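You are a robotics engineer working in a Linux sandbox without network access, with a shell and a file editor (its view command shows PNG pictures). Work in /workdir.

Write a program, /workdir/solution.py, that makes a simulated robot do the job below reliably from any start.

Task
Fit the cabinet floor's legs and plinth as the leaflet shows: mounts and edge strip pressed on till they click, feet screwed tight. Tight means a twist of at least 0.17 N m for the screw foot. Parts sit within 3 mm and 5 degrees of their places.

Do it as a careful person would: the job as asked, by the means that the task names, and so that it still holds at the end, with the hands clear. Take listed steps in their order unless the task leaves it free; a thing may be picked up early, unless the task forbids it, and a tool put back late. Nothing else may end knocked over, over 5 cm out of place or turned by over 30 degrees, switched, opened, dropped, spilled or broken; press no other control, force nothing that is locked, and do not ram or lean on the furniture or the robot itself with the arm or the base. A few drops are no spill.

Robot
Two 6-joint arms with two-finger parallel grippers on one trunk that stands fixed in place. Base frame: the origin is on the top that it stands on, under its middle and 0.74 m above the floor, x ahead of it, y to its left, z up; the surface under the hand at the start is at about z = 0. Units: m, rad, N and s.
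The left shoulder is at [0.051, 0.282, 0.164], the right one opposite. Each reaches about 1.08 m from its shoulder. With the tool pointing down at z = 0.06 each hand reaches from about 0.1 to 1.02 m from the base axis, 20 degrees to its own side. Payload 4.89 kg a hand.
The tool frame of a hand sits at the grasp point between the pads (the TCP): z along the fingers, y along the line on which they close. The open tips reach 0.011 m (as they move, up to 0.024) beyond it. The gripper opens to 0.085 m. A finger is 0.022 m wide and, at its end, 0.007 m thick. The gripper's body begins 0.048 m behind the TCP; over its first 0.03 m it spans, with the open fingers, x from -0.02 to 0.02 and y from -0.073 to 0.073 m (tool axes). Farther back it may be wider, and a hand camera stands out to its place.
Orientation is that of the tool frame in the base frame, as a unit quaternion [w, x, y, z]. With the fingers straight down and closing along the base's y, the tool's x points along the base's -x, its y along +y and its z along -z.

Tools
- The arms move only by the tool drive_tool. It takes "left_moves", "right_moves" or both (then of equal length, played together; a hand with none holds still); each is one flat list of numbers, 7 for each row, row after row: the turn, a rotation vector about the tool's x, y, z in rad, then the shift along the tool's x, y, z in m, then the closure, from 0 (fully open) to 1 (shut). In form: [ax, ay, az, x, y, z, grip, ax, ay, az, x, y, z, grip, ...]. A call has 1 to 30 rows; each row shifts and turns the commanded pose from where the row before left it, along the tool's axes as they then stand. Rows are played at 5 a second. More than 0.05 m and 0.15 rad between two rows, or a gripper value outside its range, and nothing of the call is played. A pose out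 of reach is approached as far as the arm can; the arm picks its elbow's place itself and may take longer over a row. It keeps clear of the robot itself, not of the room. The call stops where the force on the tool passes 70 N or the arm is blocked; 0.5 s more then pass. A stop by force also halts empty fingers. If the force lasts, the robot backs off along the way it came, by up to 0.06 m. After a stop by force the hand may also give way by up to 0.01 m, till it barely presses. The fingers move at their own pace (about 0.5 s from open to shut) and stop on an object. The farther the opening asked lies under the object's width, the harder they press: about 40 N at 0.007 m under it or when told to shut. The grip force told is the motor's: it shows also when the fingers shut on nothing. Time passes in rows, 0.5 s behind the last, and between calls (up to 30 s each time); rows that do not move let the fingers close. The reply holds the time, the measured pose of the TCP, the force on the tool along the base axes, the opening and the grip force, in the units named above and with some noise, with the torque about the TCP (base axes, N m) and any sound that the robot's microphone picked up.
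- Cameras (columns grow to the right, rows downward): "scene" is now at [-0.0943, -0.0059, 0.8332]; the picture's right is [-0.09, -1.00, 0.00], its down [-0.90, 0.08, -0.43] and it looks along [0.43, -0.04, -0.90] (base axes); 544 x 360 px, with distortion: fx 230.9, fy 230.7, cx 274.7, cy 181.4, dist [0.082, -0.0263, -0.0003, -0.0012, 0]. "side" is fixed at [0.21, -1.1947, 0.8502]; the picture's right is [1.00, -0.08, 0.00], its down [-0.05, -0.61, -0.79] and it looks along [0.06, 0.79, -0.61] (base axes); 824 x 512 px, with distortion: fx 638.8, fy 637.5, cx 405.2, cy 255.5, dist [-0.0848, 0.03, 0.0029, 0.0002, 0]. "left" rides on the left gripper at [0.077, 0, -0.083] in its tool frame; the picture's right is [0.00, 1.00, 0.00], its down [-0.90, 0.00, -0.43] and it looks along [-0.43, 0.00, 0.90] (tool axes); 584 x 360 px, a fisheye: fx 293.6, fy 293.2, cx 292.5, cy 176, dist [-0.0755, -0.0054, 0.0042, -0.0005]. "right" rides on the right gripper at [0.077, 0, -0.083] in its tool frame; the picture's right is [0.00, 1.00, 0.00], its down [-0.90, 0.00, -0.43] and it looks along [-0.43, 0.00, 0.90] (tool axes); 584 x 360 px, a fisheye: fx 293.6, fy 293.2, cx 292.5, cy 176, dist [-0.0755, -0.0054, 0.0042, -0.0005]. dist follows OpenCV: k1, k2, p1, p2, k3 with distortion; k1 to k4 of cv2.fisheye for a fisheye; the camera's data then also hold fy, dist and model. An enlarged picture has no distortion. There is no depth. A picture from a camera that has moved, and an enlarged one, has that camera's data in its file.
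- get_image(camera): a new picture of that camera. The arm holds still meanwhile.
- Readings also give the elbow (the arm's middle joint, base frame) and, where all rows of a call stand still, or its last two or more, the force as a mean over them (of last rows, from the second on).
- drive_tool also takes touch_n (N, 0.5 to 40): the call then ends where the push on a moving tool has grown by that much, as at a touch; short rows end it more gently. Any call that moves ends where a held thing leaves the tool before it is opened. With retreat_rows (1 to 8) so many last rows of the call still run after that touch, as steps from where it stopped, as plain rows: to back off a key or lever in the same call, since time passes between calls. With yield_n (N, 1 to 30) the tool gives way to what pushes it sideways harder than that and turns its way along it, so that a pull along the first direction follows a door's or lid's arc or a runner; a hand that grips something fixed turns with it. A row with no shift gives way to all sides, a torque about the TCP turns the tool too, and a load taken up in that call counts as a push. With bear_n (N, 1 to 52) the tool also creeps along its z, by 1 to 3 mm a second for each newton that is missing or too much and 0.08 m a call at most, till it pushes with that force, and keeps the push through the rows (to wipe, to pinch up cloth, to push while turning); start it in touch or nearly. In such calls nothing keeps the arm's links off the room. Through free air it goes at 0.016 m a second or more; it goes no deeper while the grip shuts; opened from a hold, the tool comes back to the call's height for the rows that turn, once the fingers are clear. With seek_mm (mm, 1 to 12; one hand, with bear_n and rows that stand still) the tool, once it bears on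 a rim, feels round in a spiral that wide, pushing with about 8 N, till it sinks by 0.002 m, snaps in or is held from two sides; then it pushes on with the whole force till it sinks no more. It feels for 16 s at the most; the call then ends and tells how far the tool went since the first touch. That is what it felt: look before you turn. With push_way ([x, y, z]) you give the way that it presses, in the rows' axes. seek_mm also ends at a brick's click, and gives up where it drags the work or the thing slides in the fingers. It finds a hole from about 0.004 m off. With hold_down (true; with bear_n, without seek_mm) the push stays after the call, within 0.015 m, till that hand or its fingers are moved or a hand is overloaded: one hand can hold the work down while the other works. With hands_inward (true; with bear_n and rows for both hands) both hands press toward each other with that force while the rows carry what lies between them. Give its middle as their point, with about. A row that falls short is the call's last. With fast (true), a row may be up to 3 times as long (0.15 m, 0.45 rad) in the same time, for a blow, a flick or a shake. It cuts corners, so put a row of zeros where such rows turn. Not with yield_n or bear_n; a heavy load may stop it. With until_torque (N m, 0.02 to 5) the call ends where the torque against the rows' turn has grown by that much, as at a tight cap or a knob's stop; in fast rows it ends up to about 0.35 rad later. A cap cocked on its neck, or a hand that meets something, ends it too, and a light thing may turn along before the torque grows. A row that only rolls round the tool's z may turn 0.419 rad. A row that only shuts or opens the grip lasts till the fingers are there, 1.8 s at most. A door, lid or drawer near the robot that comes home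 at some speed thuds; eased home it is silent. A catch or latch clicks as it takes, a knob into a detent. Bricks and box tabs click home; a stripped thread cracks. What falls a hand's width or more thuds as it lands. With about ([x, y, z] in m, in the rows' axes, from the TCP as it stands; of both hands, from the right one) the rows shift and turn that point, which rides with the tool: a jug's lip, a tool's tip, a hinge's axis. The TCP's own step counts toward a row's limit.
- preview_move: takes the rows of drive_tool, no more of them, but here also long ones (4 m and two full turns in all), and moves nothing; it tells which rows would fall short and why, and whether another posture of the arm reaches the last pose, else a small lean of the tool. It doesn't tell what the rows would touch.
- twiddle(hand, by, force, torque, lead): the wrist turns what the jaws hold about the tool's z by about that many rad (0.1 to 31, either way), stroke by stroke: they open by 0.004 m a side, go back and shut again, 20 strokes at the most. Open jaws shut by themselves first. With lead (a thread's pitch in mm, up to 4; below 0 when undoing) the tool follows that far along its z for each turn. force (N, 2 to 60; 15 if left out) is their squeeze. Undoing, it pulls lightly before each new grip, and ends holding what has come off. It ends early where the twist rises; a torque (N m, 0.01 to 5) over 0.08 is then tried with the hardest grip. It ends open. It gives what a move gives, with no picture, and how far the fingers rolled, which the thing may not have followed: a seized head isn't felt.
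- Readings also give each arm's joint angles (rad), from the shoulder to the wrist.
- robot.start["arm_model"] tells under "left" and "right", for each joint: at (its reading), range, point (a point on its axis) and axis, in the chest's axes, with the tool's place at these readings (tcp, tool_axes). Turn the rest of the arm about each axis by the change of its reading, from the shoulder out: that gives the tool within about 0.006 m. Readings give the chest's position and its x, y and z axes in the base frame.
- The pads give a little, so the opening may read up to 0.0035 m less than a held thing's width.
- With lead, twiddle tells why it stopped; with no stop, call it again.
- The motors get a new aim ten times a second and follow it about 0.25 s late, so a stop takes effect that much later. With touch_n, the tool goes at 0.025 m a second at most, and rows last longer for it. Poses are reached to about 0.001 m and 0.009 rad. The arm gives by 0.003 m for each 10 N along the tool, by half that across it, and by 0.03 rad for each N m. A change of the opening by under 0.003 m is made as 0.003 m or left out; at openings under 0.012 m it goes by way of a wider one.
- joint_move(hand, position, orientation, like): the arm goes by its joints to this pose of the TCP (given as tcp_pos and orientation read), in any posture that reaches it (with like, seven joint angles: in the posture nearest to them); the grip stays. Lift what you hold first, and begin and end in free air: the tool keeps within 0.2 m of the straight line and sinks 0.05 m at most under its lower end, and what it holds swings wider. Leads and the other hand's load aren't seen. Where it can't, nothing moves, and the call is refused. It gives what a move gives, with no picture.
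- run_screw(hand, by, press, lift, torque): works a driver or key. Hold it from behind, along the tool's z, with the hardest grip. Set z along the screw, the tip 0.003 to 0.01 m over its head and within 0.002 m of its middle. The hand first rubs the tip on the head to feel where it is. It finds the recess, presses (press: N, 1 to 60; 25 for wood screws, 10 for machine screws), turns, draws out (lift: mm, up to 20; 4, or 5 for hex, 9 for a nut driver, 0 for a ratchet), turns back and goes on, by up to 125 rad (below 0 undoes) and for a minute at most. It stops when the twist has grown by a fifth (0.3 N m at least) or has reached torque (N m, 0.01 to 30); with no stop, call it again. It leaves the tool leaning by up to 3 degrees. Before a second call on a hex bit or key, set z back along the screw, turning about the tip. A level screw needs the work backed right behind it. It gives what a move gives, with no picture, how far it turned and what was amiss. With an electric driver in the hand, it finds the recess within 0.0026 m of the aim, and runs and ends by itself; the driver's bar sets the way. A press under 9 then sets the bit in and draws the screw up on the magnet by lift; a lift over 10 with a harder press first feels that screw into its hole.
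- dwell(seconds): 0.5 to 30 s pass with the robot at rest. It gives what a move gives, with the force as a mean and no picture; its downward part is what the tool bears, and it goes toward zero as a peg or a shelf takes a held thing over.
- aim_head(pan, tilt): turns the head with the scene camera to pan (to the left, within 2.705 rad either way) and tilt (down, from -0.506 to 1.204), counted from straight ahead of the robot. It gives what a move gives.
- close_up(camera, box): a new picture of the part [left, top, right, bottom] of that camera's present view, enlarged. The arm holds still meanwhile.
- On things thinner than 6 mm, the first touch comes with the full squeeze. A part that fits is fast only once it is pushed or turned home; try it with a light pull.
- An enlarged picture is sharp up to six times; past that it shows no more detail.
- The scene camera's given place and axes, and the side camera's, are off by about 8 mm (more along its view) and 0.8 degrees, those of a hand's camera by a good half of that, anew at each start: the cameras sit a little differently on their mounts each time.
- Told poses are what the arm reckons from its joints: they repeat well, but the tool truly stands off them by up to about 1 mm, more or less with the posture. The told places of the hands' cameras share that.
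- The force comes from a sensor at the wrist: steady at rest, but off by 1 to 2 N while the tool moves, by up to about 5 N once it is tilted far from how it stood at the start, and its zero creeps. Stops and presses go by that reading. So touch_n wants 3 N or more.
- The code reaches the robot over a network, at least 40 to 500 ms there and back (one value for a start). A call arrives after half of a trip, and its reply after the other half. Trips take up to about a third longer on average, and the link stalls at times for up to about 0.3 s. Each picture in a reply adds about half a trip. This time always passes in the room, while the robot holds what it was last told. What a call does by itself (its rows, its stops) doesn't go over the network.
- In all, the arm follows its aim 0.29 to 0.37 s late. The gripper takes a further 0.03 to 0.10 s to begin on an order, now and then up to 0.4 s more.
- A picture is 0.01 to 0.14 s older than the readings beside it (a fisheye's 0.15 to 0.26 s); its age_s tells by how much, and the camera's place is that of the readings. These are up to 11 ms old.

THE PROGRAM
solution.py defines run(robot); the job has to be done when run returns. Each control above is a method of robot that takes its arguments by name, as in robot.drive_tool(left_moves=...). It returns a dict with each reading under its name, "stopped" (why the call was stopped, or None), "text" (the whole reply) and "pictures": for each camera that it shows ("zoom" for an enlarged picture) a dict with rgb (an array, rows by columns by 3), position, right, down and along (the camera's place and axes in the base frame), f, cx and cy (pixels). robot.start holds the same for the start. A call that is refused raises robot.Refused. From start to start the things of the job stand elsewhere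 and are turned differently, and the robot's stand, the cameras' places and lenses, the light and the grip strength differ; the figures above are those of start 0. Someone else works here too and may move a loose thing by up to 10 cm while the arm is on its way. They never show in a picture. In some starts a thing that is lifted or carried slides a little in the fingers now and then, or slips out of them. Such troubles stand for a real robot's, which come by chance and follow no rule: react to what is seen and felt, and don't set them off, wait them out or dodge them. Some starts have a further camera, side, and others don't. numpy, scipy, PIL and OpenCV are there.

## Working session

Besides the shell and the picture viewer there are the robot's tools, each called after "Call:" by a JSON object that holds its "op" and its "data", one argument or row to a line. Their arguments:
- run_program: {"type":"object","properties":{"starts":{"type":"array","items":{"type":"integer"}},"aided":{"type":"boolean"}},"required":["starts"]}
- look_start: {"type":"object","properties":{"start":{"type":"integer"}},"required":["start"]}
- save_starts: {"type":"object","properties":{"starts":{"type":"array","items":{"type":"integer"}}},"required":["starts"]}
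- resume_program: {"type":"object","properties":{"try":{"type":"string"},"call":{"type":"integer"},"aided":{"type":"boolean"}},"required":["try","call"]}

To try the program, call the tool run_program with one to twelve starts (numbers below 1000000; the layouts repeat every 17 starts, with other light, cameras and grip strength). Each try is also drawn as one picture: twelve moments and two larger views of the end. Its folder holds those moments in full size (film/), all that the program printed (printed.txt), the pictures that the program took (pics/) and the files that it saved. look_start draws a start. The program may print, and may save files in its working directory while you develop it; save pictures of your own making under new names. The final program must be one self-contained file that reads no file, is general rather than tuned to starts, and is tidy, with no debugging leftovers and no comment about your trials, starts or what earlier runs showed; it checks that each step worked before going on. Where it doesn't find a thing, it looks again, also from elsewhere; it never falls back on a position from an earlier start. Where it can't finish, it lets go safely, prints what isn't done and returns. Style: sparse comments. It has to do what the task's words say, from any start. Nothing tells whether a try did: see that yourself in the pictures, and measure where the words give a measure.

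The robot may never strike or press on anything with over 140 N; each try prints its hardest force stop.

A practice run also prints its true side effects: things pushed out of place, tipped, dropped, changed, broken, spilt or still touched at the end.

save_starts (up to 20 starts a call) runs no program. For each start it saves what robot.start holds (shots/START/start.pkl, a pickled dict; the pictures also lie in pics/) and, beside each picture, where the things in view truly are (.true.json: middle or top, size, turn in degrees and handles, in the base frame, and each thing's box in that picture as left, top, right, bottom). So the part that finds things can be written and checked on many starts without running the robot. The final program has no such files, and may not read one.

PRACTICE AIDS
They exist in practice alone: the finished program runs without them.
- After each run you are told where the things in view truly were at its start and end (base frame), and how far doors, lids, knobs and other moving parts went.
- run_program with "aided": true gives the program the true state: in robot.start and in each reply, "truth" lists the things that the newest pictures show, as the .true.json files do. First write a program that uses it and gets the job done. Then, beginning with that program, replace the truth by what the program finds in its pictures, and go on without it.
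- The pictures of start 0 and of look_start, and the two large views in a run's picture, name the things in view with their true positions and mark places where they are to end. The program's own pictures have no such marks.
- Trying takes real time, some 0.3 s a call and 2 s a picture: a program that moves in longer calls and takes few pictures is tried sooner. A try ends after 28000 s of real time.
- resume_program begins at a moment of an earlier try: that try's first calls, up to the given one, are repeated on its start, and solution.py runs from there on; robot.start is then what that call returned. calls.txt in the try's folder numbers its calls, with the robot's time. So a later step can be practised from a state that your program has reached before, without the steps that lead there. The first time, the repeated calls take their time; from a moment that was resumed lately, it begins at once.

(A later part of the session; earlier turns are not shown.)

```bash
cd /workdir; cat > solution.py <<'E'
def run(robot):
    r = robot.close_up(camera="scene", box=[222, 42, 350, 132])
    print(r["text"]); print({k:v for k,v in r["pictures"]["zoom"].items() if k!="rgb"}, r["pictures"]["zoom"]["rgb"].shape)
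    r = robot.aim_head(pan=-0.15, tilt=0.75)
    print(r["text"])
    r = robot.get_image(camera="scene")
    r = robot.close_up(camera="scene", box=[215, 130, 330, 225])
    r = robot.aim_head(pan=0.0, tilt=1.1)
    r = robot.close_up(camera="scene", box=[120, 120, 230, 225])
    r = robot.close_up(camera="scene", box=[310, 120, 420, 225])
    r = robot.close_up(camera="scene", box=[230, 130, 340, 235])
    r = robot.close_up(camera="side", box=[310, 270, 520, 420])
    r = robot.close_up(camera="side", box=[340, 120, 490, 220])
    r = robot.close_up(camera="side", box=[305, 190, 480, 300])
    r = robot.close_up(camera="right", box=[220, 0, 420, 240])
E
python3 - <<'E'
import json,pickle
for s in range(17):
    T={}
    d=pickle.load(open(f'/workdir/shots/{s}/start.pkl','rb'))
    for c in ['scene','side','left','right']:
        try: j=json.load(open(f'/workdir/shots/{s}/pics/000_{c}.true.json'))
        except: continue
        for t in j['things']: T[(t['name'],tuple(t['centre']))]=t
    print('---',s, list(d['pictures']), d['left_tcp_pos'], d['right_tcp_pos'], d['chest position'], d['head pan, tilt'], d['pictures']['scene']['position'])
    for k in sorted(T): t=T[k]; print('  ',t['name'],t['centre'],t['size'],t['yaw'],t['tilt'],t['foot_top_z'], [x for x in t if x not in ('name','centre','size','yaw','tilt','foot_top_z','box')] or '')
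E
```

```text
--- 0 ['scene', 'right', 'left', 'side'] [0.6594, 0.2449, 0.25] [0.6533, -0.2818, 0.2712] [-0.0001, 0.0002, 0.164] [-0.089, 1.124] [-0.0943 -0.0059  0.8332]
   cabinet floor panel [0.275, -0.049, 0.012] [0.3, 0.2, 0.018] -8.0 0 [0.003, 0.021] 
   leaflet [0.638, -0.111, 0.133] [0.42, 0.193, 0.265] -95.0 0 [0.0, 0.265] 
   leg mount [0.172, -0.38, 0.02] [0.058, 0.042, 0.061] -93.0 95 [-0.004, 0.043] 
   leg mount [0.226, 0.416, 0.02] [0.058, 0.042, 0.061] -164.0 95 [-0.004, 0.043] 
   leg mount [0.399, -0.238, 0.032] [0.058, 0.042, 0.061] 7.0 90 [0.011, 0.053] 
   leg mount [0.503, 0.247, 0.02] [0.058, 0.042, 0.061] -124.0 95 [-0.004, 0.043] 
   plinth board [0.34, 0.16, 0.047] [0.296, 0.012, 0.078] 0.0 0 [0.008, 0.086] 
   plinth clip [0.429, 0.306, 0.015] [0.044, 0.072, 0.03] -164.0 0 [0.0, 0.03] 
   plinth clip [0.437, -0.383, 0.015] [0.044, 0.072, 0.03] -164.0 0 [0.0, 0.03] 
   plinth edge strip [0.272, -0.261, 0.008] [0.303, 0.019, 0.015] -170.0 0 [0.0, 0.015] 
   screw foot [0.223, -0.479, 0.028] [0.052, 0.052, 0.056] 49.0 0 [0.0, 0.056] 
   screw foot [0.329, 0.388, 0.028] [0.052, 0.052, 0.056] 80.0 0 [0.0, 0.056] 
   screw foot [0.369, -0.521, 0.028] [0.052, 0.052, 0.056] 119.0 0 [0.0, 0.056] 
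   screw foot [0.469, 0.4, 0.028] [0.052, 0.052, 0.056] 24.0 0 [0.0, 0.056] 
   taped screw carton [0.71, -0.6, 0.03] [0.11, 0.08, 0.06] -98.0 0 [0.0, 0.06] 
--- 1 ['scene', 'right', 'left', 'side'] [0.4724, -0.0429, 0.2862] [0.4868, -0.4822, 0.3184] [0.0001, 0.0001, 0.164] [-0.311, 1.121] [-0.0969 -0.0202  0.8334]
   cabinet floor panel [0.228, -0.171, 0.012] [0.3, 0.2, 0.018] -13.0 0 [0.003, 0.021] 
   leaflet [0.633, -0.103, 0.133] [0.42, 0.193, 0.265] -89.0 0 [0.0, 0.265] 
   leg mount [0.195, -0.359, 0.02] [0.058, 0.042, 0.061] -73.0 95 [-0.004, 0.043] 
   leg mount [0.298, -0.362, 0.02] [0.058, 0.042, 0.061] 89.0 95 [-0.004, 0.043] 
   leg mount [0.344, 0.301, 0.02] [0.058, 0.042, 0.061] 1.0 95 [-0.004, 0.043] 
   leg mount [0.444, 0.28, 0.02] [0.058, 0.042, 0.061] -171.0 95 [-0.004, 0.043] 
   plinth board [0.34, 0.06, 0.047] [0.296, 0.012, 0.078] 0.0 0 [0.008, 0.086] 
   plinth clip [0.479, 0.163, 0.015] [0.044, 0.072, 0.03] 53.0 0 [0.0, 0.03] 
   plinth clip [0.513, -0.504, 0.015] [0.044, 0.072, 0.03] -83.0 0 [0.0, 0.03] 
   plinth edge strip [0.488, -0.268, 0.008] [0.303, 0.019, 0.015] -92.0 0 [0.0, 0.015] 
   screw foot [0.108, 0.225, 0.028] [0.052, 0.052, 0.056] 17.0 0 [0.0, 0.056] 
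   screw foot [0.192, -0.579, 0.028] [0.052, 0.052, 0.056] 51.0 180 [0.0, 0.056] 
   screw foot [0.196, 0.158, 0.028] [0.052, 0.052, 0.056] 142.0 0 [0.0, 0.056] 
   screw foot [0.343, -0.594, 0.028] [0.052, 0.052, 0.056] 52.0 0 [0.0, 0.056] 
   taped screw carton [0.71, -0.7, 0.03] [0.11, 0.08, 0.06] -98.0 0 [0.0, 0.06] 
--- 2 ['scene', 'right', 'left', 'side'] [0.4574, 0.5422, 0.295] [0.4747, 0.0267, 0.3041] [-0.0002, 0.0, 0.164] [0.215, 1.101] [-0.0938  0.0144  0.8347]
   cabinet floor panel [0.199, 0.16, 0.012] [0.3, 0.2, 0.018] -84.0 1 [0.0, 0.023] 
   leaflet [0.629, 0.091, 0.133] [0.42, 0.193, 0.265] -93.0 0 [0.0, 0.265] 
   leg mount [0.145, -0.176, 0.02] [0.058, 0.042, 0.061] -82.0 95 [-0.004, 0.043] 
   leg mount [0.174, 0.549, 0.02] [0.058, 0.042, 0.061] 49.0 95 [-0.004, 0.043] 
   leg mount [0.387, 0.245, 0.023] [0.058, 0.042, 0.061] -96.0 95 [-0.001, 0.046] 
   leg mount [0.438, 0.102, 0.023] [0.058, 0.042, 0.061] -3.0 95 [-0.001, 0.046] 
   plinth board [0.34, 0.36, 0.047] [0.296, 0.012, 0.078] 0.0 0 [0.008, 0.086] 
   plinth clip [0.51, -0.227, 0.015] [0.044, 0.072, 0.03] 22.0 0 [0.0, 0.03] 
   plinth clip [0.546, 0.557, 0.015] [0.044, 0.072, 0.03] 31.0 0 [0.0, 0.03] 
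   plinth edge strip [0.351, -0.07, 0.008] [0.303, 0.019, 0.015] -2.0 0 [0.0, 0.015] 
   screw foot [0.229, -0.292, 0.028] [0.052, 0.052, 0.056] -164.0 0 [0.0, 0.056] 
   screw foot [0.34, -0.335, 0.028] [0.052, 0.052, 0.056] -26.0 0 [0.0, 0.056] 
   screw foot [0.403, 0.472, 0.028] [0.052, 0.052, 0.056] 117.0 0 [0.0, 0.056] 
   screw foot [0.472, 0.297, 0.028] [0.052, 0.052, 0.056] 107.0 0 [0.0, 0.056] 
--- 3 ['scene', 'right', 'left', 'side'] [0.5607, 0.0178, 0.2489] [0.4281, -0.8368, 0.2944] [-0.0, -0.0, 0.164] [-0.312, 1.183] [-0.1018 -0.0188  0.8294]
   cabinet floor panel [0.33, -0.15, 0.012] [0.3, 0.2, 0.018] -90.0 0 [0.003, 0.021] 
   leaflet [0.63, -0.078, 0.133] [0.42, 0.193, 0.265] -93.0 0 [0.0, 0.265] 
   leg mount [0.172, 0.176, 0.02] [0.058, 0.042, 0.061] 108.0 95 [-0.004, 0.043] 
   leg mount [0.204, -0.392, 0.02] [0.058, 0.042, 0.061] 107.0 95 [-0.004, 0.043] 
   leg mount [0.504, -0.415, 0.02] [0.058, 0.042, 0.061] 149.0 95 [-0.004, 0.043] 
   leg mount [0.51, 0.215, 0.02] [0.058, 0.042, 0.061] 164.0 95 [-0.004, 0.043] 
   plinth board [0.34, 0.06, 0.047] [0.296, 0.012, 0.078] 0.0 0 [0.008, 0.086] 
   plinth clip [0.301, 0.325, 0.015] [0.044, 0.072, 0.03] -139.0 0 [0.0, 0.03] 
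   plinth clip [0.465, -0.544, 0.015] [0.044, 0.072, 0.03] 109.0 0 [0.0, 0.03] 
   plinth edge strip [0.34, -0.359, 0.008] [0.303, 0.019, 0.015] 0.0 0 [0.0, 0.015] 
   screw foot [0.158, 0.271, 0.028] [0.052, 0.052, 0.056] 123.0 0 [0.0, 0.056] 
   screw foot [0.192, -0.505, 0.028] [0.052, 0.052, 0.056] 116.0 0 [0.0, 0.056] 
   screw foot [0.31, -0.657, 0.028] [0.052, 0.052, 0.056] 92.0 0 [0.0, 0.056] 
   screw foot [0.421, 0.327, 0.028] [0.052, 0.052, 0.056] 90.0 0 [0.0, 0.056] 
   taped screw carton [0.71, -0.7, 0.03] [0.11, 0.08, 0.06] -98.0 0 [0.0, 0.06] 
--- 4 ['scene', 'right', 'left', 'side'] [0.6394, 0.1006, 0.2627] [0.5415, -0.3728, 0.2578] [-0.0, 0.0001, 0.164] [-0.187, 1.114] [-0.0944 -0.0123  0.8338]
   cabinet floor panel [0.283, -0.095, 0.012] [0.3, 0.2, 0.018] 176.0 0 [0.003, 0.021] 
   leaflet [0.625, -0.174, 0.133] [0.42, 0.193, 0.265] -85.0 0 [0.0, 0.265] 
   leg mount [0.18, -0.546, 0.02] [0.058, 0.042, 0.061] -177.0 95 [-0.004, 0.043] 
   leg mount [0.181, 0.134, 0.02] [0.058, 0.042, 0.061] 89.0 95 [-0.004, 0.043] 
   leg mount [0.405, -0.342, 0.027] [0.058, 0.042, 0.061] -82.0 91 [-0.004, 0.058] 
   leg mount [0.489, 0.206, 0.02] [0.058, 0.042, 0.061] -104.0 95 [-0.004, 0.043] 
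   plinth board [0.34, 0.06, 0.047] [0.296, 0.012, 0.078] 0.0 0 [0.008, 0.086] 
   plinth clip [0.353, 0.32, 0.015] [0.044, 0.072, 0.03] 179.0 0 [0.0, 0.03] 
   plinth clip [0.538, -0.479, 0.015] [0.044, 0.072, 0.03] -8.0 0 [0.0, 0.03] 
   plinth edge strip [0.32, -0.358, 0.008] [0.303, 0.019, 0.015] -9.0 0 [0.0, 0.015] 
   screw foot [0.106, 0.146, 0.028] [0.052, 0.052, 0.056] -12.0 0 [0.0, 0.056] 
   screw foot [0.135, -0.27, 0.028] [0.052, 0.052, 0.056] -79.0 0 [0.0, 0.056] 
   screw foot [0.19, 0.318, 0.028] [0.052, 0.052, 0.056] 68.0 0 [0.0, 0.056] 
   screw foot [0.447, -0.624, 0.028] [0.052, 0.052, 0.056] -65.0 0 [0.0, 0.056] 
   taped screw carton [0.71, -0.7, 0.03] [0.11, 0.08, 0.06] -98.0 0 [0.0, 0.06] 
--- 5 ['scene', 'right', 'left', 'side'] [0.5176, 0.2166, 0.346] [0.5797, -0.1797, 0.3482] [0.0001, -0.0, 0.1641] [0.183, 1.15] [-0.0973  0.0117  0.8314]
   cabinet floor panel [0.33, 0.05, 0.012] [0.3, 0.2, 0.018] -90.0 0 [0.003, 0.021] 
   leaflet [0.628, 0.011, 0.133] [0.42, 0.193, 0.265] -92.0 0 [0.0, 0.265] 
   leg mount [0.071, -0.111, 0.02] [0.058, 0.042, 0.061] -34.0 95 [-0.004, 0.043] 
   leg mount [0.173, 0.315, 0.02] [0.058, 0.042, 0.061] -17.0 95 [-0.004, 0.043] 
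   leg mount [0.43, 0.443, 0.02] [0.058, 0.042, 0.061] 128.0 95 [-0.004, 0.043] 
   leg mount [0.47, -0.216, 0.02] [0.058, 0.042, 0.061] 149.0 95 [-0.004, 0.043] 
   plinth board [0.34, 0.26, 0.047] [0.296, 0.012, 0.078] 0.0 0 [0.008, 0.086] 
   plinth clip [0.119, -0.241, 0.015] [0.044, 0.072, 0.03] -26.0 0 [0.0, 0.03] 
   plinth clip [0.514, 0.324, 0.015] [0.044, 0.072, 0.03] -71.0 0 [0.0, 0.03] 
   plinth edge strip [0.261, -0.147, 0.008] [0.303, 0.019, 0.015] -5.0 0 [0.0, 0.015] 
   screw foot [0.137, 0.131, 0.028] [0.052, 0.052, 0.056] 163.0 0 [0.0, 0.056] 
   screw foot [0.179, 0.501, 0.028] [0.052, 0.052, 0.056] -106.0 0 [0.0, 0.056] 
   screw foot [0.255, -0.325, 0.036] [0.052, 0.052, 0.056] -90.0 0 [0.008, 0.064] 
   screw foot [0.432, -0.387, 0.028] [0.052, 0.052, 0.056] 64.0 0 [0.0, 0.056] 
--- 6 ['scene', 'right', 'left', 'side'] [0.6407, 0.166, 0.2465] [0.6561, -0.3441, 0.2924] [0.0, -0.0002, 0.1641] [-0.279, 1.152] [-0.0988 -0.0175  0.8313]
   cabinet floor panel [0.304, -0.064, 0.012] [0.3, 0.2, 0.018] 91.0 0 [0.003, 0.021] 
   leaflet [0.601, -0.079, 0.133] [0.42, 0.193, 0.265] -97.0 0 [0.0, 0.265] 
   leg mount [0.11, 0.082, 0.02] [0.058, 0.042, 0.061] -165.0 95 [-0.004, 0.043] 
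   leg mount [0.112, 0.286, 0.02] [0.058, 0.042, 0.061] -47.0 95 [-0.004, 0.043] 
   leg mount [0.248, -0.324, 0.034] [0.058, 0.042, 0.061] -102.0 94 [0.005, 0.063] 
   leg mount [0.368, -0.283, 0.025] [0.058, 0.042, 0.061] 102.0 108 [-0.014, 0.064] 
   plinth board [0.29, 0.11, 0.047] [0.296, 0.012, 0.078] 0.0 0 [0.008, 0.086] 
   plinth clip [0.448, -0.534, 0.015] [0.044, 0.072, 0.03] 84.0 0 [0.0, 0.03] 
   plinth clip [0.546, 0.259, 0.015] [0.044, 0.072, 0.03] 160.0 0 [0.0, 0.03] 
   plinth edge strip [0.29, -0.31, 0.008] [0.303, 0.019, 0.015] 0.0 0 [0.0, 0.015] 
   screw foot [0.08, -0.549, 0.02] [0.052, 0.052, 0.056] -100.0 72 [-0.013, 0.053] 
   screw foot [0.105, 0.188, 0.02] [0.052, 0.052, 0.056] -83.0 73 [-0.018, 0.057] 
   screw foot [0.35, 0.299, 0.028] [0.052, 0.052, 0.056] 17.0 0 [0.0, 0.056] 
   screw foot [0.393, -0.393, 0.028] [0.052, 0.052, 0.056] 103.0 0 [0.0, 0.056] 
   taped screw carton [0.66, -0.65, 0.03] [0.11, 0.08, 0.06] -98.0 0 [0.0, 0.06] 
--- 7 ['scene', 'right', 'left', 'side'] [0.561, 0.0072, 0.3071] [0.4924, -0.5511, 0.2488] [0.0001, -0.0001, 0.1641] [-0.176, 1.094] [-0.0928 -0.0119  0.8351]
   cabinet floor panel [0.31, -0.11, 0.012] [0.3, 0.2, 0.018] -170.0 0 [0.003, 0.021] 
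   leaflet [0.634, -0.212, 0.133] [0.42, 0.193, 0.265] -93.0 0 [0.0, 0.265] 
   leg mount [0.173, 0.253, 0.02] [0.058, 0.042, 0.061] -129.0 95 [-0.004, 0.043] 
   leg mount [0.218, -0.387, 0.027] [0.058, 0.042, 0.061] -53.0 112 [-0.014, 0.068] 
   leg mount [0.414, 0.138, 0.02] [0.058, 0.042, 0.061] -144.0 95 [-0.004, 0.043] 
   leg mount [0.445, -0.578, 0.02] [0.058, 0.042, 0.061] -4.0 95 [-0.004, 0.043] 
   plinth board [0.34, 0.06, 0.047] [0.296, 0.012, 0.078] 0.0 0 [0.008, 0.086] 
   plinth clip [0.545, 0.216, 0.015] [0.044, 0.072, 0.03] 54.0 0 [0.0, 0.03] 
   plinth clip [0.622, -0.477, 0.015] [0.044, 0.072, 0.03] -73.0 0 [0.0, 0.03] 
   plinth edge strip [0.34, -0.36, 0.008] [0.303, 0.019, 0.015] 0.0 0 [0.0, 0.015] 
   screw foot [0.091, 0.105, 0.028] [0.052, 0.052, 0.056] 98.0 0 [0.0, 0.056] 
   screw foot [0.288, -0.288, 0.031] [0.052, 0.052, 0.056] 1.0 0 [0.003, 0.059] 
   screw foot [0.294, 0.341, 0.028] [0.052, 0.052, 0.056] -86.0 0 [0.0, 0.056] 
   screw foot [0.366, -0.595, 0.028] [0.052, 0.052, 0.056] 65.0 0 [0.0, 0.056] 
   taped screw carton [0.71, -0.7, 0.03] [0.11, 0.08, 0.06] -98.0 0 [0.0, 0.06] 
--- 8 ['scene', 'right', 'left', 'side'] [0.6227, 0.2053, 0.2642] [0.5777, -0.2872, 0.3038] [-0.0, -0.0001, 0.1638] [-0.14, 1.108] [-0.0935 -0.0093  0.8342]
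   cabinet floor panel [0.33, -0.05, 0.012] [0.3, 0.2, 0.018] -90.0 0 [0.003, 0.021] 
   leaflet [0.655, -0.027, 0.133] [0.42, 0.193, 0.265] -92.0 0 [0.0, 0.265] 
   leg mount [0.167, 0.011, 0.02] [0.058, 0.042, 0.061] -121.0 95 [-0.004, 0.043] 
   leg mount [0.228, -0.261, 0.031] [0.058, 0.042, 0.061] -173.0 90 [0.004, 0.059] 
   leg mount [0.308, 0.404, 0.02] [0.058, 0.042, 0.061] -12.0 95 [-0.004, 0.043] 
   leg mount [0.4, -0.286, 0.029] [0.058, 0.042, 0.061] 179.0 80 [-0.004, 0.061] 
   plinth board [0.34, 0.16, 0.047] [0.296, 0.012, 0.078] 0.0 0 [0.008, 0.086] 
   plinth clip [0.556, 0.286, 0.015] [0.044, 0.072, 0.03] 89.0 0 [0.0, 0.03] 
   plinth clip [0.575, -0.311, 0.015] [0.044, 0.072, 0.03] -8.0 0 [0.0, 0.03] 
   plinth edge strip [0.34, -0.26, 0.008] [0.303, 0.019, 0.015] 0.0 0 [0.0, 0.015] 
   screw foot [0.034, -0.262, 0.028] [0.052, 0.052, 0.056] -156.0 0 [0.0, 0.056] 
   screw foot [0.166, -0.527, 0.028] [0.052, 0.052, 0.056] 21.0 0 [0.0, 0.056] 
   screw foot [0.185, 0.275, 0.028] [0.052, 0.052, 0.056] -55.0 0 [0.0, 0.056] 
   screw foot [0.4, 0.383, 0.028] [0.052, 0.052, 0.056] 3.0 0 [0.0, 0.056] 
   taped screw carton [0.71, -0.6, 0.03] [0.11, 0.08, 0.06] -98.0 0 [0.0, 0.06] 
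--- 9 ['scene', 'right', 'left', 'side'] [0.545, 0.2373, 0.2821] [0.4985, -0.2572, 0.3325] [-0.0001, -0.0001, 0.1641] [-0.073, 1.114] [-0.0934 -0.0048  0.8338]
   cabinet floor panel [0.213, -0.012, 0.012] [0.3, 0.2, 0.018] -95.0 2 [0.0, 0.024] 
   leaflet [0.637, 0.03, 0.133] [0.42, 0.193, 0.265] -85.0 0 [0.0, 0.265] 
   leg mount [0.285, 0.437, 0.02] [0.058, 0.042, 0.061] 81.0 95 [-0.004, 0.043] 
   leg mount [0.345, 0.29, 0.044] [0.058, 0.042, 0.061] -90.0 0 [0.013, 0.074] 
   leg mount [0.451, -0.005, 0.021] [0.058, 0.042, 0.061] 122.0 99 [-0.004, 0.047] 
   leg mount [0.484, -0.392, 0.02] [0.058, 0.042, 0.061] -178.0 95 [-0.004, 0.043] 
   plinth board [0.34, 0.21, 0.047] [0.296, 0.012, 0.078] 0.0 0 [0.008, 0.086] 
   plinth clip [0.406, -0.275, 0.015] [0.044, 0.072, 0.03] -170.0 0 [0.0, 0.03] 
   plinth clip [0.461, 0.332, 0.015] [0.044, 0.072, 0.03] 176.0 0 [0.0, 0.03] 
   plinth edge strip [0.34, -0.21, 0.008] [0.303, 0.019, 0.015] 0.0 0 [0.0, 0.015] 
   screw foot [0.249, -0.49, 0.028] [0.052, 0.052, 0.056] -116.0 0 [0.0, 0.056] 
   screw foot [0.359, 0.523, 0.028] [0.052, 0.052, 0.056] -53.0 180 [0.0, 0.056] 
   screw foot [0.411, -0.368, 0.02] [0.052, 0.052, 0.056] 133.0 72 [-0.022, 0.062] 
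   screw foot [0.606, 0.337, 0.028] [0.052, 0.052, 0.056] 129.0 0 [0.0, 0.056] 
--- 10 ['scene', 'right', 'left', 'side'] [0.5605, -0.0242, 0.3016] [0.4694, -0.417, 0.3108] [0.0001, 0.0, 0.164] [-0.279, 1.112] [-0.0957 -0.0185  0.834 ]
   cabinet floor panel [0.349, -0.161, 0.012] [0.3, 0.2, 0.018] 101.0 0 [0.003, 0.021] 
   leaflet [0.655, -0.186, 0.133] [0.42, 0.193, 0.265] -91.0 0 [0.0, 0.265] 
   leg mount [0.182, -0.133, 0.02] [0.058, 0.042, 0.061] 99.0 95 [-0.004, 0.043] 
   leg mount [0.184, -0.248, 0.02] [0.058, 0.042, 0.061] 25.0 95 [-0.004, 0.043] 
   leg mount [0.272, 0.295, 0.02] [0.058, 0.042, 0.061] 61.0 95 [-0.004, 0.043] 
   leg mount [0.527, -0.458, 0.02] [0.058, 0.042, 0.061] 119.0 95 [-0.004, 0.043] 
   plinth board [0.34, 0.06, 0.047] [0.296, 0.012, 0.078] 0.0 0 [0.008, 0.086] 
   plinth clip [0.414, -0.456, 0.015] [0.044, 0.072, 0.03] 173.0 0 [0.0, 0.03] 
   plinth clip [0.489, 0.134, 0.015] [0.044, 0.072, 0.03] 62.0 0 [0.0, 0.03] 
   plinth edge strip [0.357, -0.374, 0.008] [0.303, 0.019, 0.015] -6.0 0 [0.0, 0.015] 
   screw foot [0.104, 0.086, 0.028] [0.052, 0.052, 0.056] -134.0 0 [0.0, 0.056] 
   screw foot [0.153, -0.567, 0.028] [0.052, 0.052, 0.056] -78.0 0 [0.0, 0.056] 
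   screw foot [0.424, -0.598, 0.028] [0.052, 0.052, 0.056] -77.0 0 [0.0, 0.056] 
   screw foot [0.625, 0.13, 0.028] [0.052, 0.052, 0.056] 17.0 0 [0.0, 0.056] 
--- 11 ['scene', 'right', 'left', 'side'] [0.6119, 0.4091, 0.291] [0.5372, -0.1635, 0.3449] [0.0001, -0.0002, 0.164] [0.059, 1.114] [-0.0933  0.0039  0.8339]
   cabinet floor panel [0.296, 0.013, 0.012] [0.3, 0.2, 0.018] 9.0 0 [0.003, 0.021] 
   leaflet [0.649, 0.054, 0.133] [0.42, 0.193, 0.265] -97.0 0 [0.0, 0.265] 
   leg mount [0.17, -0.338, 0.02] [0.058, 0.042, 0.061] -17.0 95 [-0.004, 0.043] 
   leg mount [0.243, -0.428, 0.02] [0.058, 0.042, 0.061] 56.0 95 [-0.004, 0.043] 
   leg mount [0.276, 0.289, 0.045] [0.058, 0.042, 0.061] 0.0 4 [0.013, 0.077] 
   leg mount [0.309, 0.538, 0.02] [0.058, 0.042, 0.061] 170.0 95 [-0.004, 0.043] 
   plinth board [0.34, 0.26, 0.047] [0.296, 0.012, 0.078] 0.0 0 [0.008, 0.086] 
   plinth clip [0.498, -0.316, 0.015] [0.044, 0.072, 0.03] 163.0 0 [0.0, 0.03] 
   plinth clip [0.552, 0.356, 0.015] [0.044, 0.072, 0.03] -49.0 0 [0.0, 0.03] 
   plinth edge strip [0.225, -0.15, 0.008] [0.303, 0.019, 0.015] 3.0 0 [0.0, 0.015] 
   screw foot [0.201, 0.425, 0.028] [0.052, 0.052, 0.056] 116.0 0 [0.0, 0.056] 
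   screw foot [0.355, -0.394, 0.028] [0.052, 0.052, 0.056] -62.0 0 [0.0, 0.056] 
   screw foot [0.402, 0.475, 0.028] [0.052, 0.052, 0.056] 61.0 0 [0.0, 0.056] 
   screw foot [0.556, -0.22, 0.028] [0.052, 0.052, 0.056] 167.0 0 [0.0, 0.056] 
--- 12 ['scene', 'right', 'left', 'side'] [0.4696, 0.477, 0.2582] [0.5594, -0.0417, 0.249] [0.0001, 0.0, 0.1639] [0.323, 1.155] [-0.0998  0.0201  0.8312]
   cabinet floor panel [0.33, 0.15, 0.012] [0.3, 0.2, 0.018] -90.0 0 [0.003, 0.021] 
   leaflet [0.622, 0.08, 0.133] [0.42, 0.193, 0.265] -92.0 0 [0.0, 0.265] 
   leg mount [0.147, 0.176, 0.02] [0.058, 0.042, 0.061] -23.0 95 [-0.004, 0.043] 
   leg mount [0.255, 0.44, 0.044] [0.058, 0.042, 0.061] -90.0 0 [0.013, 0.074] 
   leg mount [0.437, -0.183, 0.02] [0.058, 0.042, 0.061] -37.0 95 [-0.004, 0.043] 
   leg mount [0.469, -0.246, 0.02] [0.058, 0.042, 0.061] -100.0 95 [-0.004, 0.043] 
   plinth board [0.34, 0.36, 0.047] [0.296, 0.012, 0.078] 0.0 0 [0.008, 0.086] 
   plinth clip [0.047, -0.116, 0.015] [0.044, 0.072, 0.03] 84.0 0 [0.0, 0.03] 
   plinth clip [0.511, 0.425, 0.015] [0.044, 0.072, 0.03] -34.0 0 [0.0, 0.03] 
   plinth edge strip [0.327, -0.058, 0.008] [0.303, 0.019, 0.015] 0.0 0 [0.0, 0.015] 
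   screw foot [0.146, 0.522, 0.028] [0.052, 0.052, 0.056] -165.0 0 [0.0, 0.056] 
   screw foot [0.34, -0.299, 0.028] [0.052, 0.052, 0.056] 30.0 0 [0.0, 0.056] 
   screw foot [0.345, -0.225, 0.036] [0.052, 0.052, 0.056] -90.0 0 [0.008, 0.064] 
   screw foot [0.406, 0.524, 0.028] [0.052, 0.052, 0.056] -165.0 0 [0.0, 0.056] 
   taped screw carton [0.71, -0.4, 0.03] [0.11, 0.08, 0.06] -98.0 0 [0.0, 0.06] 
--- 13 ['scene', 'right', 'left', 'side'] [0.5848, 0.1798, 0.3465] [0.5835, -0.4092, 0.244] [-0.0, -0.0001, 0.1639] [-0.194, 1.091] [-0.0927 -0.0132  0.8354]
   cabinet floor panel [0.261, -0.012, 0.012] [0.3, 0.2, 0.018] -180.0 0 [0.003, 0.021] 
   leaflet [0.634, -0.12, 0.133] [0.42, 0.193, 0.265] -88.0 0 [0.0, 0.265] 
   leg mount [0.183, -0.302, 0.02] [0.058, 0.042, 0.061] 138.0 95 [-0.004, 0.043] 
   leg mount [0.275, -0.521, 0.02] [0.058, 0.042, 0.061] -63.0 95 [-0.004, 0.043] 
   leg mount [0.423, 0.336, 0.02] [0.058, 0.042, 0.061] -12.0 95 [-0.004, 0.043] 
   leg mount [0.527, 0.293, 0.02] [0.058, 0.042, 0.061] 38.0 95 [-0.004, 0.043] 
   plinth board [0.34, 0.16, 0.047] [0.296, 0.012, 0.078] 0.0 0 [0.008, 0.086] 
   plinth clip [0.476, -0.392, 0.015] [0.044, 0.072, 0.03] 45.0 0 [0.0, 0.03] 
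   plinth clip [0.546, 0.201, 0.015] [0.044, 0.072, 0.03] 95.0 0 [0.0, 0.03] 
   plinth edge strip [0.34, -0.26, 0.008] [0.303, 0.019, 0.015] 0.0 0 [0.0, 0.015] 
   screw foot [0.105, -0.203, 0.028] [0.052, 0.052, 0.056] 88.0 0 [0.0, 0.056] 
   screw foot [0.178, -0.48, 0.02] [0.052, 0.052, 0.056] -39.0 72 [-0.024, 0.063] 
   screw foot [0.187, 0.343, 0.028] [0.052, 0.052, 0.056] -138.0 0 [0.0, 0.056] 
   screw foot [0.335, 0.405, 0.02] [0.052, 0.052, 0.056] 28.0 73 [-0.023, 0.062] 
   taped screw carton [0.71, -0.6, 0.03] [0.11, 0.08, 0.06] -98.0 0 [0.0, 0.06] 
--- 14 ['scene', 'right', 'left', 'side'] [0.5957, 0.0725, 0.2641] [0.4998, -0.3642, 0.3447] [-0.0, -0.0001, 0.1641] [-0.162, 1.127] [-0.0952 -0.0107  0.833 ]
   cabinet floor panel [0.247, -0.074, 0.012] [0.3, 0.2, 0.018] -28.0 0 [0.003, 0.021] 
   leaflet [0.642, -0.11, 0.133] [0.42, 0.193, 0.265] -85.0 0 [0.0, 0.265] 
   leg mount [0.186, 0.153, 0.02] [0.058, 0.042, 0.061] 26.0 95 [-0.004, 0.043] 
   leg mount [0.27, -0.284, 0.028] [0.058, 0.042, 0.061] -19.0 40 [-0.008, 0.065] 
   leg mount [0.345, 0.19, 0.044] [0.058, 0.042, 0.061] -90.0 0 [0.013, 0.074] 
   leg mount [0.527, -0.374, 0.02] [0.058, 0.042, 0.061] 97.0 95 [-0.004, 0.043] 
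   plinth board [0.34, 0.11, 0.047] [0.296, 0.012, 0.078] 0.0 0 [0.008, 0.086] 
   plinth clip [0.245, -0.576, 0.015] [0.044, 0.072, 0.03] -118.0 0 [0.0, 0.03] 
   plinth clip [0.511, 0.215, 0.015] [0.044, 0.072, 0.03] -133.0 0 [0.0, 0.03] 
   plinth edge strip [0.256, -0.316, 0.008] [0.303, 0.019, 0.015] 7.0 0 [0.0, 0.015] 
   screw foot [0.117, 0.302, 0.028] [0.052, 0.052, 0.056] -81.0 180 [0.0, 0.056] 
   screw foot [0.293, 0.366, 0.028] [0.052, 0.052, 0.056] 169.0 0 [0.0, 0.056] 
   screw foot [0.419, -0.403, 0.02] [0.052, 0.052, 0.056] 83.0 72 [-0.02, 0.06] 
   screw foot [0.477, -0.462, 0.028] [0.052, 0.052, 0.056] 83.0 0 [0.0, 0.056] 
--- 15 ['scene', 'right', 'left', 'side'] [0.4275, 0.467, 0.3454] [0.6537, -0.2822, 0.2722] [-0.0001, 0.0002, 0.1641] [0.276, 1.122] [-0.0964  0.0181  0.8333]
   cabinet floor panel [0.332, 0.142, 0.012] [0.3, 0.2, 0.018] 0.0 0 [0.003, 0.021] 
   leg mount [0.146, 0.313, 0.02] [0.058, 0.042, 0.061] -143.0 95 [-0.004, 0.043] 
   leg mount [0.194, -0.211, 0.02] [0.058, 0.042, 0.061] 11.0 95 [-0.004, 0.043] 
   leg mount [0.255, 0.44, 0.044] [0.058, 0.042, 0.061] -90.0 0 [0.013, 0.074] 
   leg mount [0.3, -0.067, 0.02] [0.058, 0.042, 0.061] 60.0 95 [-0.004, 0.043] 
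   plinth board [0.34, 0.36, 0.047] [0.296, 0.012, 0.078] 0.0 0 [0.008, 0.086] 
   plinth clip [0.304, 0.627, 0.015] [0.044, 0.072, 0.03] 137.0 0 [0.0, 0.03] 
   plinth clip [0.485, -0.154, 0.015] [0.044, 0.072, 0.03] 96.0 0 [0.0, 0.03] 
   plinth edge strip [0.157, -0.148, 0.008] [0.303, 0.019, 0.015] 81.0 0 [0.0, 0.015] 
   screw foot [0.187, 0.542, 0.028] [0.052, 0.052, 0.056] 108.0 0 [0.0, 0.056] 
   screw foot [0.345, -0.324, 0.028] [0.052, 0.052, 0.056] -7.0 0 [0.0, 0.056] 
   screw foot [0.401, -0.053, 0.028] [0.052, 0.052, 0.056] -8.0 0 [0.0, 0.056] 
   screw foot [0.468, 0.492, 0.028] [0.052, 0.052, 0.056] 6.0 0 [0.0, 0.056] 
   taped screw carton [0.71, -0.4, 0.03] [0.11, 0.08, 0.06] -98.0 0 [0.0, 0.06] 
--- 16 ['scene', 'right', 'left', 'side'] [0.6056, 0.4418, 0.2771] [0.6527, -0.2818, 0.2714] [-0.0003, 0.0001, 0.164] [0.106, 1.084] [-0.0912  0.0074  0.836 ]
   cabinet floor panel [0.287, 0.015, 0.012] [0.3, 0.2, 0.018] -2.0 0 [0.003, 0.021] 
   leaflet [0.617, 0.066, 0.133] [0.42, 0.193, 0.265] -91.0 0 [0.0, 0.265] 
   leg mount [0.15, -0.184, 0.028] [0.058, 0.042, 0.061] -155.0 32 [-0.009, 0.065] 
   leg mount [0.186, 0.388, 0.02] [0.058, 0.042, 0.061] 122.0 95 [-0.004, 0.043] 
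   leg mount [0.261, 0.177, 0.023] [0.058, 0.042, 0.061] -82.0 95 [-0.001, 0.046] 
   leg mount [0.507, -0.243, 0.02] [0.058, 0.042, 0.061] -50.0 95 [-0.004, 0.043] 
   plinth board [0.34, 0.26, 0.047] [0.296, 0.012, 0.078] 0.0 0 [0.008, 0.086] 
   plinth clip [0.493, 0.343, 0.015] [0.044, 0.072, 0.03] -178.0 0 [0.0, 0.03] 
   plinth clip [0.632, -0.239, 0.015] [0.044, 0.072, 0.03] 61.0 0 [0.0, 0.03] 
   plinth edge strip [0.276, -0.155, 0.008] [0.303, 0.019, 0.015] -2.0 0 [0.0, 0.015] 
   screw foot [0.146, -0.266, 0.028] [0.052, 0.052, 0.056] 165.0 0 [0.0, 0.056] 
   screw foot [0.202, 0.504, 0.028] [0.052, 0.052, 0.056] 99.0 0 [0.0, 0.056] 
   screw foot [0.255, -0.384, 0.028] [0.052, 0.052, 0.056] 47.0 0 [0.0, 0.056] 
   screw foot [0.345, 0.425, 0.036] [0.052, 0.052, 0.056] -90.0 0 [0.008, 0.064] 
   taped screw carton [0.71, -0.5, 0.03] [0.11, 0.08, 0.06] -98.0 0 [0.0, 0.06] 
```

Call:
{"op": "run_program", "data": {
  "starts": [0]
}}

```text
start 0: the program ran to its end; ended at 9 s after 12 calls; force stops 0; side effects: none; picture: runs/002_start0/film.png
truly, at the start (base frame, m): cabinet floor panel middle [0.275, -0.049, 0.012], turned -8.0 degrees; plinth clip middle [0.429, 0.306, 0.015], turned -164.0 degrees; plinth clip middle [0.437, -0.383, 0.015], turned -164.0 degrees; plinth board middle [0.34, 0.16, 0.047], turned 0.0 degrees; leg mount middle [0.503, 0.247, 0.02], turned -124.0 degrees; screw foot middle [0.469, 0.4, 0.028], turned 24.0 degrees; leg mount middle [0.172, -0.38, 0.02], turned -93.0 degrees; screw foot middle [0.369, -0.521, 0.028], turned 119.0 degrees; leg mount middle [0.226, 0.416, 0.02], turned -164.0 degrees; screw foot middle [0.329, 0.388, 0.028], turned 80.0 degrees; leg mount middle [0.399, -0.238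, 0.032], turned 7.0 degrees; screw foot middle [0.223, -0.479, 0.028], turned 49.0 degrees; plinth edge strip middle [0.272, -0.261, 0.008], turned -170.0 degrees; leaflet middle [0.638, -0.111, 0.133], turned -95.0 degrees; taped screw carton middle [0.71, -0.6, 0.03], turned -98.0 degrees
truly, at the end (base frame, m): cabinet floor panel middle [0.275, -0.049, 0.012], turned -8.0 degrees; plinth clip middle [0.429, 0.306, 0.015], turned -164.0 degrees; plinth clip middle [0.437, -0.383, 0.015], turned -164.0 degrees; plinth board middle [0.34, 0.16, 0.047], turned 0.0 degrees; leg mount middle [0.503, 0.247, 0.02], turned -124.0 degrees; screw foot middle [0.469, 0.4, 0.028], turned 24.0 degrees; leg mount middle [0.172, -0.38, 0.02], turned -93.0 degrees; screw foot middle [0.369, -0.521, 0.028], turned 119.0 degrees; leg mount middle [0.226, 0.416, 0.02], turned -164.0 degrees; screw foot middle [0.329, 0.388, 0.028], turned 80.0 degrees; leg mount middle [0.399, -0.238, 0.032], turned 7.0 degrees; screw foot middle [0.223, -0.479, 0.028], turned 49.0 degrees; plinth edge strip middle [0.272, -0.261, 0.008], turned -170.0 degrees; leaflet middle [0.638, -0.111, 0.133], turned -95.0 degrees; taped screw carton middle [0.71, -0.6, 0.03], turned -98.0 degrees
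4.12 times; it has an f, cx and cy of its own
{'position': array([-0.0944, -0.0059,  0.8332]), 'right': array([-0.0886, -0.9961,  0.    ]), 'down': array([-0.8984,  0.0799, -0.4319]), 'along': array([ 0.4302, -0.0382, -0.9019]), 'f': 950.2, 'cx': 226.0, 'cy': 559.7, 'age_s': 0.034} (358, 544, 3)
time: 2.1
left_tcp_pos: [0.6593, 0.2449, 0.25]
left_orientation: [0.0, 0.0, 1.0, 0.0]
left_force: [0.0, 0.1, -0.1]
left_torque: [-0.01, -0.01, 0.0]
left_finger_gap: 0.0852
left_grip_force: 0.1
left_joint angles: [0.068, 0.3, 0.0, 1.471, 1.772, 1.571, 0.068]
left_elbow: [0.185, 0.4042, 0.5701]
right_tcp_pos: [0.6533, -0.2818, 0.2712]
right_orientation: [0.0, 0.0, 1.0, 0.001]
right_force: [-0.3, 0.0, -0.2]
right_torque: [0.01, -0.02, 0.0]
right_finger_gap: 0.0852
right_grip_force: 0.0
right_joint angles: [0.007, 0.255, 0.0, 1.475, 1.728, 1.569, 0.007]
right_elbow: [0.167, -0.4122, 0.5749]
chest position: [-0.0001, 0.0002, 0.164]
chest axes: [[1.0, 0.0, 0.0], [0.0, 1.0, 0.0], [0.0, 0.0, 1.0]]
head pan, tilt: [-0.15, 0.75]
```

```bash
cd /workdir; ls -R runs/002_start0; cat runs/002_start0/calls.txt
```

```text
runs/002_start0:
calls.txt
film
film.png
pics
printed.txt
solution.py

runs/002_start0/film:
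00_0s.png
01_0s.png
02_2s.png
03_2s.png
04_2s.png
05_2s.png
06_8s.png
07_8s.png
08_8s.png
09_8s.png
10_9s.png
11_9s.png

runs/002_start0/pics:
000_left.json
000_left.png
000_right.json
000_right.png
000_scene.json
000_scene.png
000_side.json
000_side.png
001_zoom.json
001_zoom.png
003_scene.json
003_scene.png
004_zoom.json
004_zoom.png
006_zoom.json
006_zoom.png
007_zoom.json
007_zoom.png
008_zoom.json
008_zoom.png
009_zoom.json
009_zoom.png
010_zoom.json
010_zoom.png
012_zoom.json
012_zoom.png
013_zoom.json
013_zoom.png
1 0.2 s close_up
2 2.1 s aim_head
3 2.4 s get_image
4 3.0 s close_up
5 4.8 s aim_head
6 5.3 s close_up
7 5.8 s close_up
8 6.4 s close_up
9 7.0 s close_up
10 7.7 s close_up
11 8.3 s close_up
12 8.9 s close_up
```

View /workdir/runs/002_start0/pics/001_zoom.png

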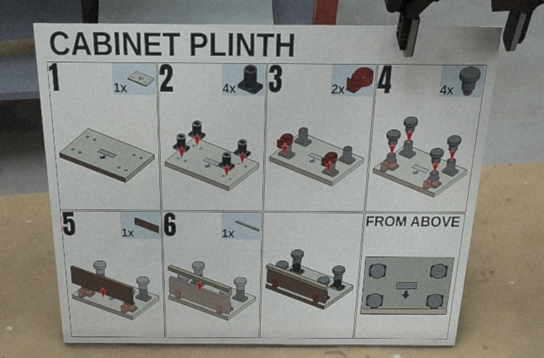

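View /workdir/runs/002_start0/pics/006_zoom.png

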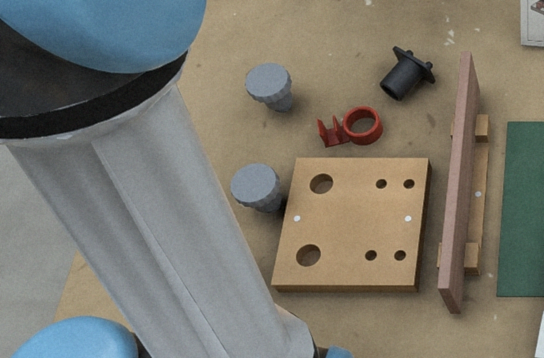

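View /workdir/runs/002_start0/pics/009_zoom.png

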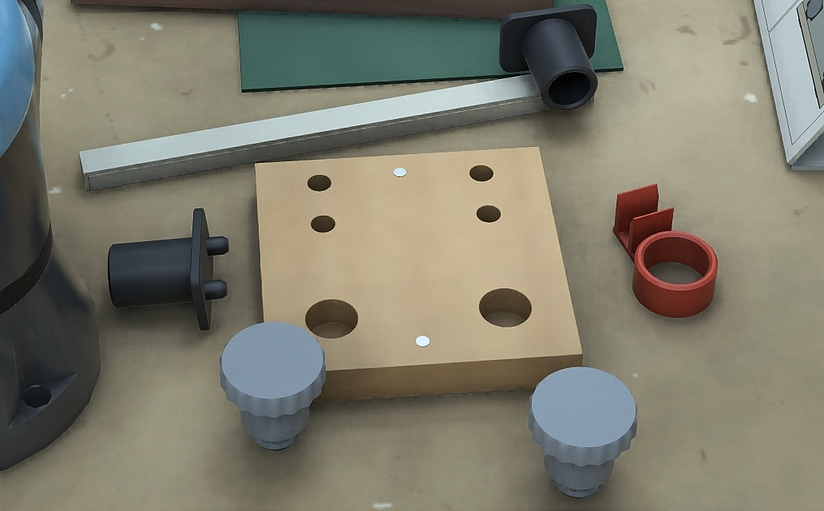

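View /workdir/runs/002_start0/pics/010_zoom.png

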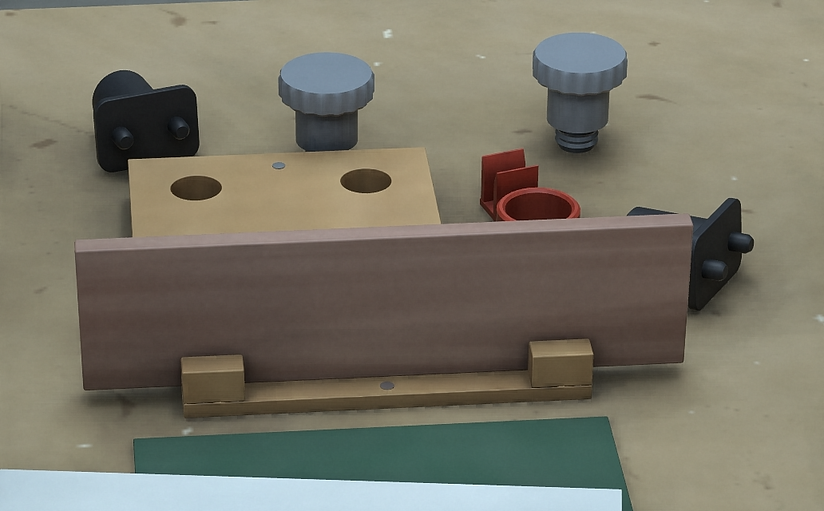

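View /workdir/runs/002_start0/film.png

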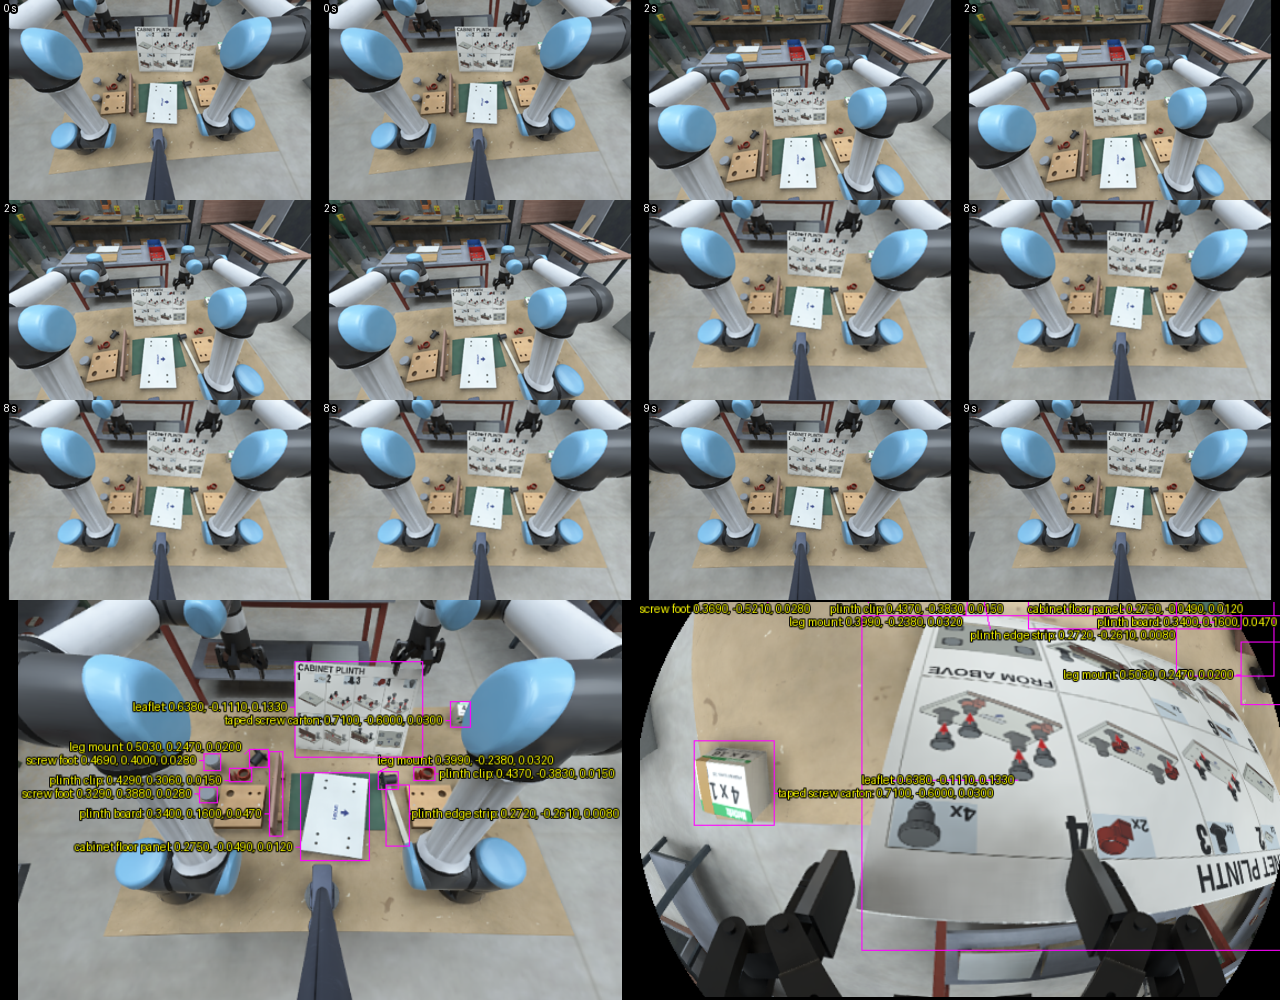

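```bash
cd /workdir; cat > solution.py <<'E'
def run(robot):
    for b in ([228,52,290,95],[285,52,347,95],[228,90,290,133],[283,90,345,133]):
        robot.close_up(camera="scene", box=b)
E
mkdir -p v; python3 - <<'E'
import pickle, numpy as np, cv2
ims=[]
for s in range(17):
    d=pickle.load(open(f'/workdir/shots/{s}/start.pkl','rb'))
    im=d['pictures']['side']['rgb'][:,:,::-1].copy()
    cv2.putText(im,str(s),(10,40),0,1.5,(0,255,255),3)
    ims.append(im); print(s, {k:(v['rgb'].shape, v['f']) for k,v in d['pictures'].items()}, d['pictures']['side']['position'])
for i in range(0,17,4):
    g=[cv2.resize(x,(824,512)) for x in ims[i:i+4]]
    while len(g)<4: g.append(np.zeros_like(g[0]))
    cv2.imwrite(f'v/side{i}.png',np.vstack([np.hstack(g[:2]),np.hstack(g[2:])]))
E
```

```text
0 {'scene': ((360, 544, 3), 230.9), 'right': ((360, 584, 3), 293.6), 'left': ((360, 584, 3), 293.6), 'side': ((512, 824, 3), 638.8)} [ 0.21   -1.1947  0.8502]
1 {'scene': ((360, 544, 3), 205.4), 'right': ((360, 584, 3), 293.6), 'left': ((360, 584, 3), 293.6), 'side': ((512, 824, 3), 638.8)} [ 1.2883 -0.3435  0.9505]
2 {'scene': ((360, 544, 3), 272.4), 'right': ((360, 584, 3), 293.6), 'left': ((360, 584, 3), 293.6), 'side': ((512, 824, 3), 638.8)} [1.3189 0.0895 1.0253]
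3 {'scene': ((360, 544, 3), 270.7), 'right': ((360, 584, 3), 293.6), 'left': ((360, 584, 3), 293.6), 'side': ((512, 824, 3), 573.7)} [ 0.9986 -0.7978  0.7208]
4 {'scene': ((360, 544, 3), 248.6), 'right': ((360, 584, 3), 293.6), 'left': ((360, 584, 3), 293.6), 'side': ((512, 824, 3), 638.8)} [-0.3791 -1.043   0.9739]
5 {'scene': ((360, 544, 3), 251.5), 'right': ((360, 584, 3), 293.6), 'left': ((360, 584, 3), 293.6), 'side': ((512, 824, 3), 557.1)} [0.5275 0.8611 0.6723]
6 {'scene': ((360, 544, 3), 257.5), 'right': ((360, 584, 3), 293.6), 'left': ((360, 584, 3), 293.6), 'side': ((512, 824, 3), 550.8)} [ 0.9779 -0.5095  0.853 ]
7 {'scene': ((360, 544, 3), 249.5), 'right': ((360, 584, 3), 293.6), 'left': ((360, 584, 3), 293.6), 'side': ((512, 824, 3), 638.8)} [-0.2996 -0.6751  0.7515]
8 {'scene': ((360, 544, 3), 261.8), 'right': ((360, 584, 3), 293.6), 'left': ((360, 584, 3), 293.6), 'side': ((512, 824, 3), 617.0)} [0.9861 0.0469 0.8677]
9 {'scene': ((360, 544, 3), 221.5), 'right': ((360, 584, 3), 293.6), 'left': ((360, 584, 3), 293.6), 'side': ((512, 824, 3), 568.2)} [1.108  0.0858 0.7699]
10 {'scene': ((360, 544, 3), 273.4), 'right': ((360, 584, 3), 293.6), 'left': ((360, 584, 3), 293.6), 'side': ((512, 824, 3), 525.7)} [ 0.9086 -0.5065  0.8844]
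11 {'scene': ((360, 544, 3), 264.0), 'right': ((360, 584, 3), 293.6), 'left': ((360, 584, 3), 293.6), 'side': ((512, 824, 3), 630.0)} [ 0.9822 -0.6433  1.0973]
12 {'scene': ((360, 544, 3), 224.4), 'right': ((360, 584, 3), 293.6), 'left': ((360, 584, 3), 293.6), 'side': ((512, 824, 3), 638.8)} [ 0.9661 -0.2575  1.2017]
13 {'scene': ((360, 544, 3), 222.3), 'right': ((360, 584, 3), 293.6), 'left': ((360, 584, 3), 293.6), 'side': ((512, 824, 3), 558.3)} [0.9089 0.0898 0.9269]
14 {'scene': ((360, 544, 3), 224.6), 'right': ((360, 584, 3), 293.6), 'left': ((360, 584, 3), 293.6), 'side': ((512, 824, 3), 638.8)} [ 1.0733 -0.802   1.5505]
15 {'scene': ((360, 544, 3), 276.9), 'right': ((360, 584, 3), 293.6), 'left': ((360, 584, 3), 293.6), 'side': ((512, 824, 3), 546.7)} [1.065  0.3369 0.8312]
16 {'scene': ((360, 544, 3), 259.9), 'right': ((360, 584, 3), 293.6), 'left': ((360, 584, 3), 293.6), 'side': ((512, 824, 3), 558.4)} [1.0354 0.0714 0.8726]
```

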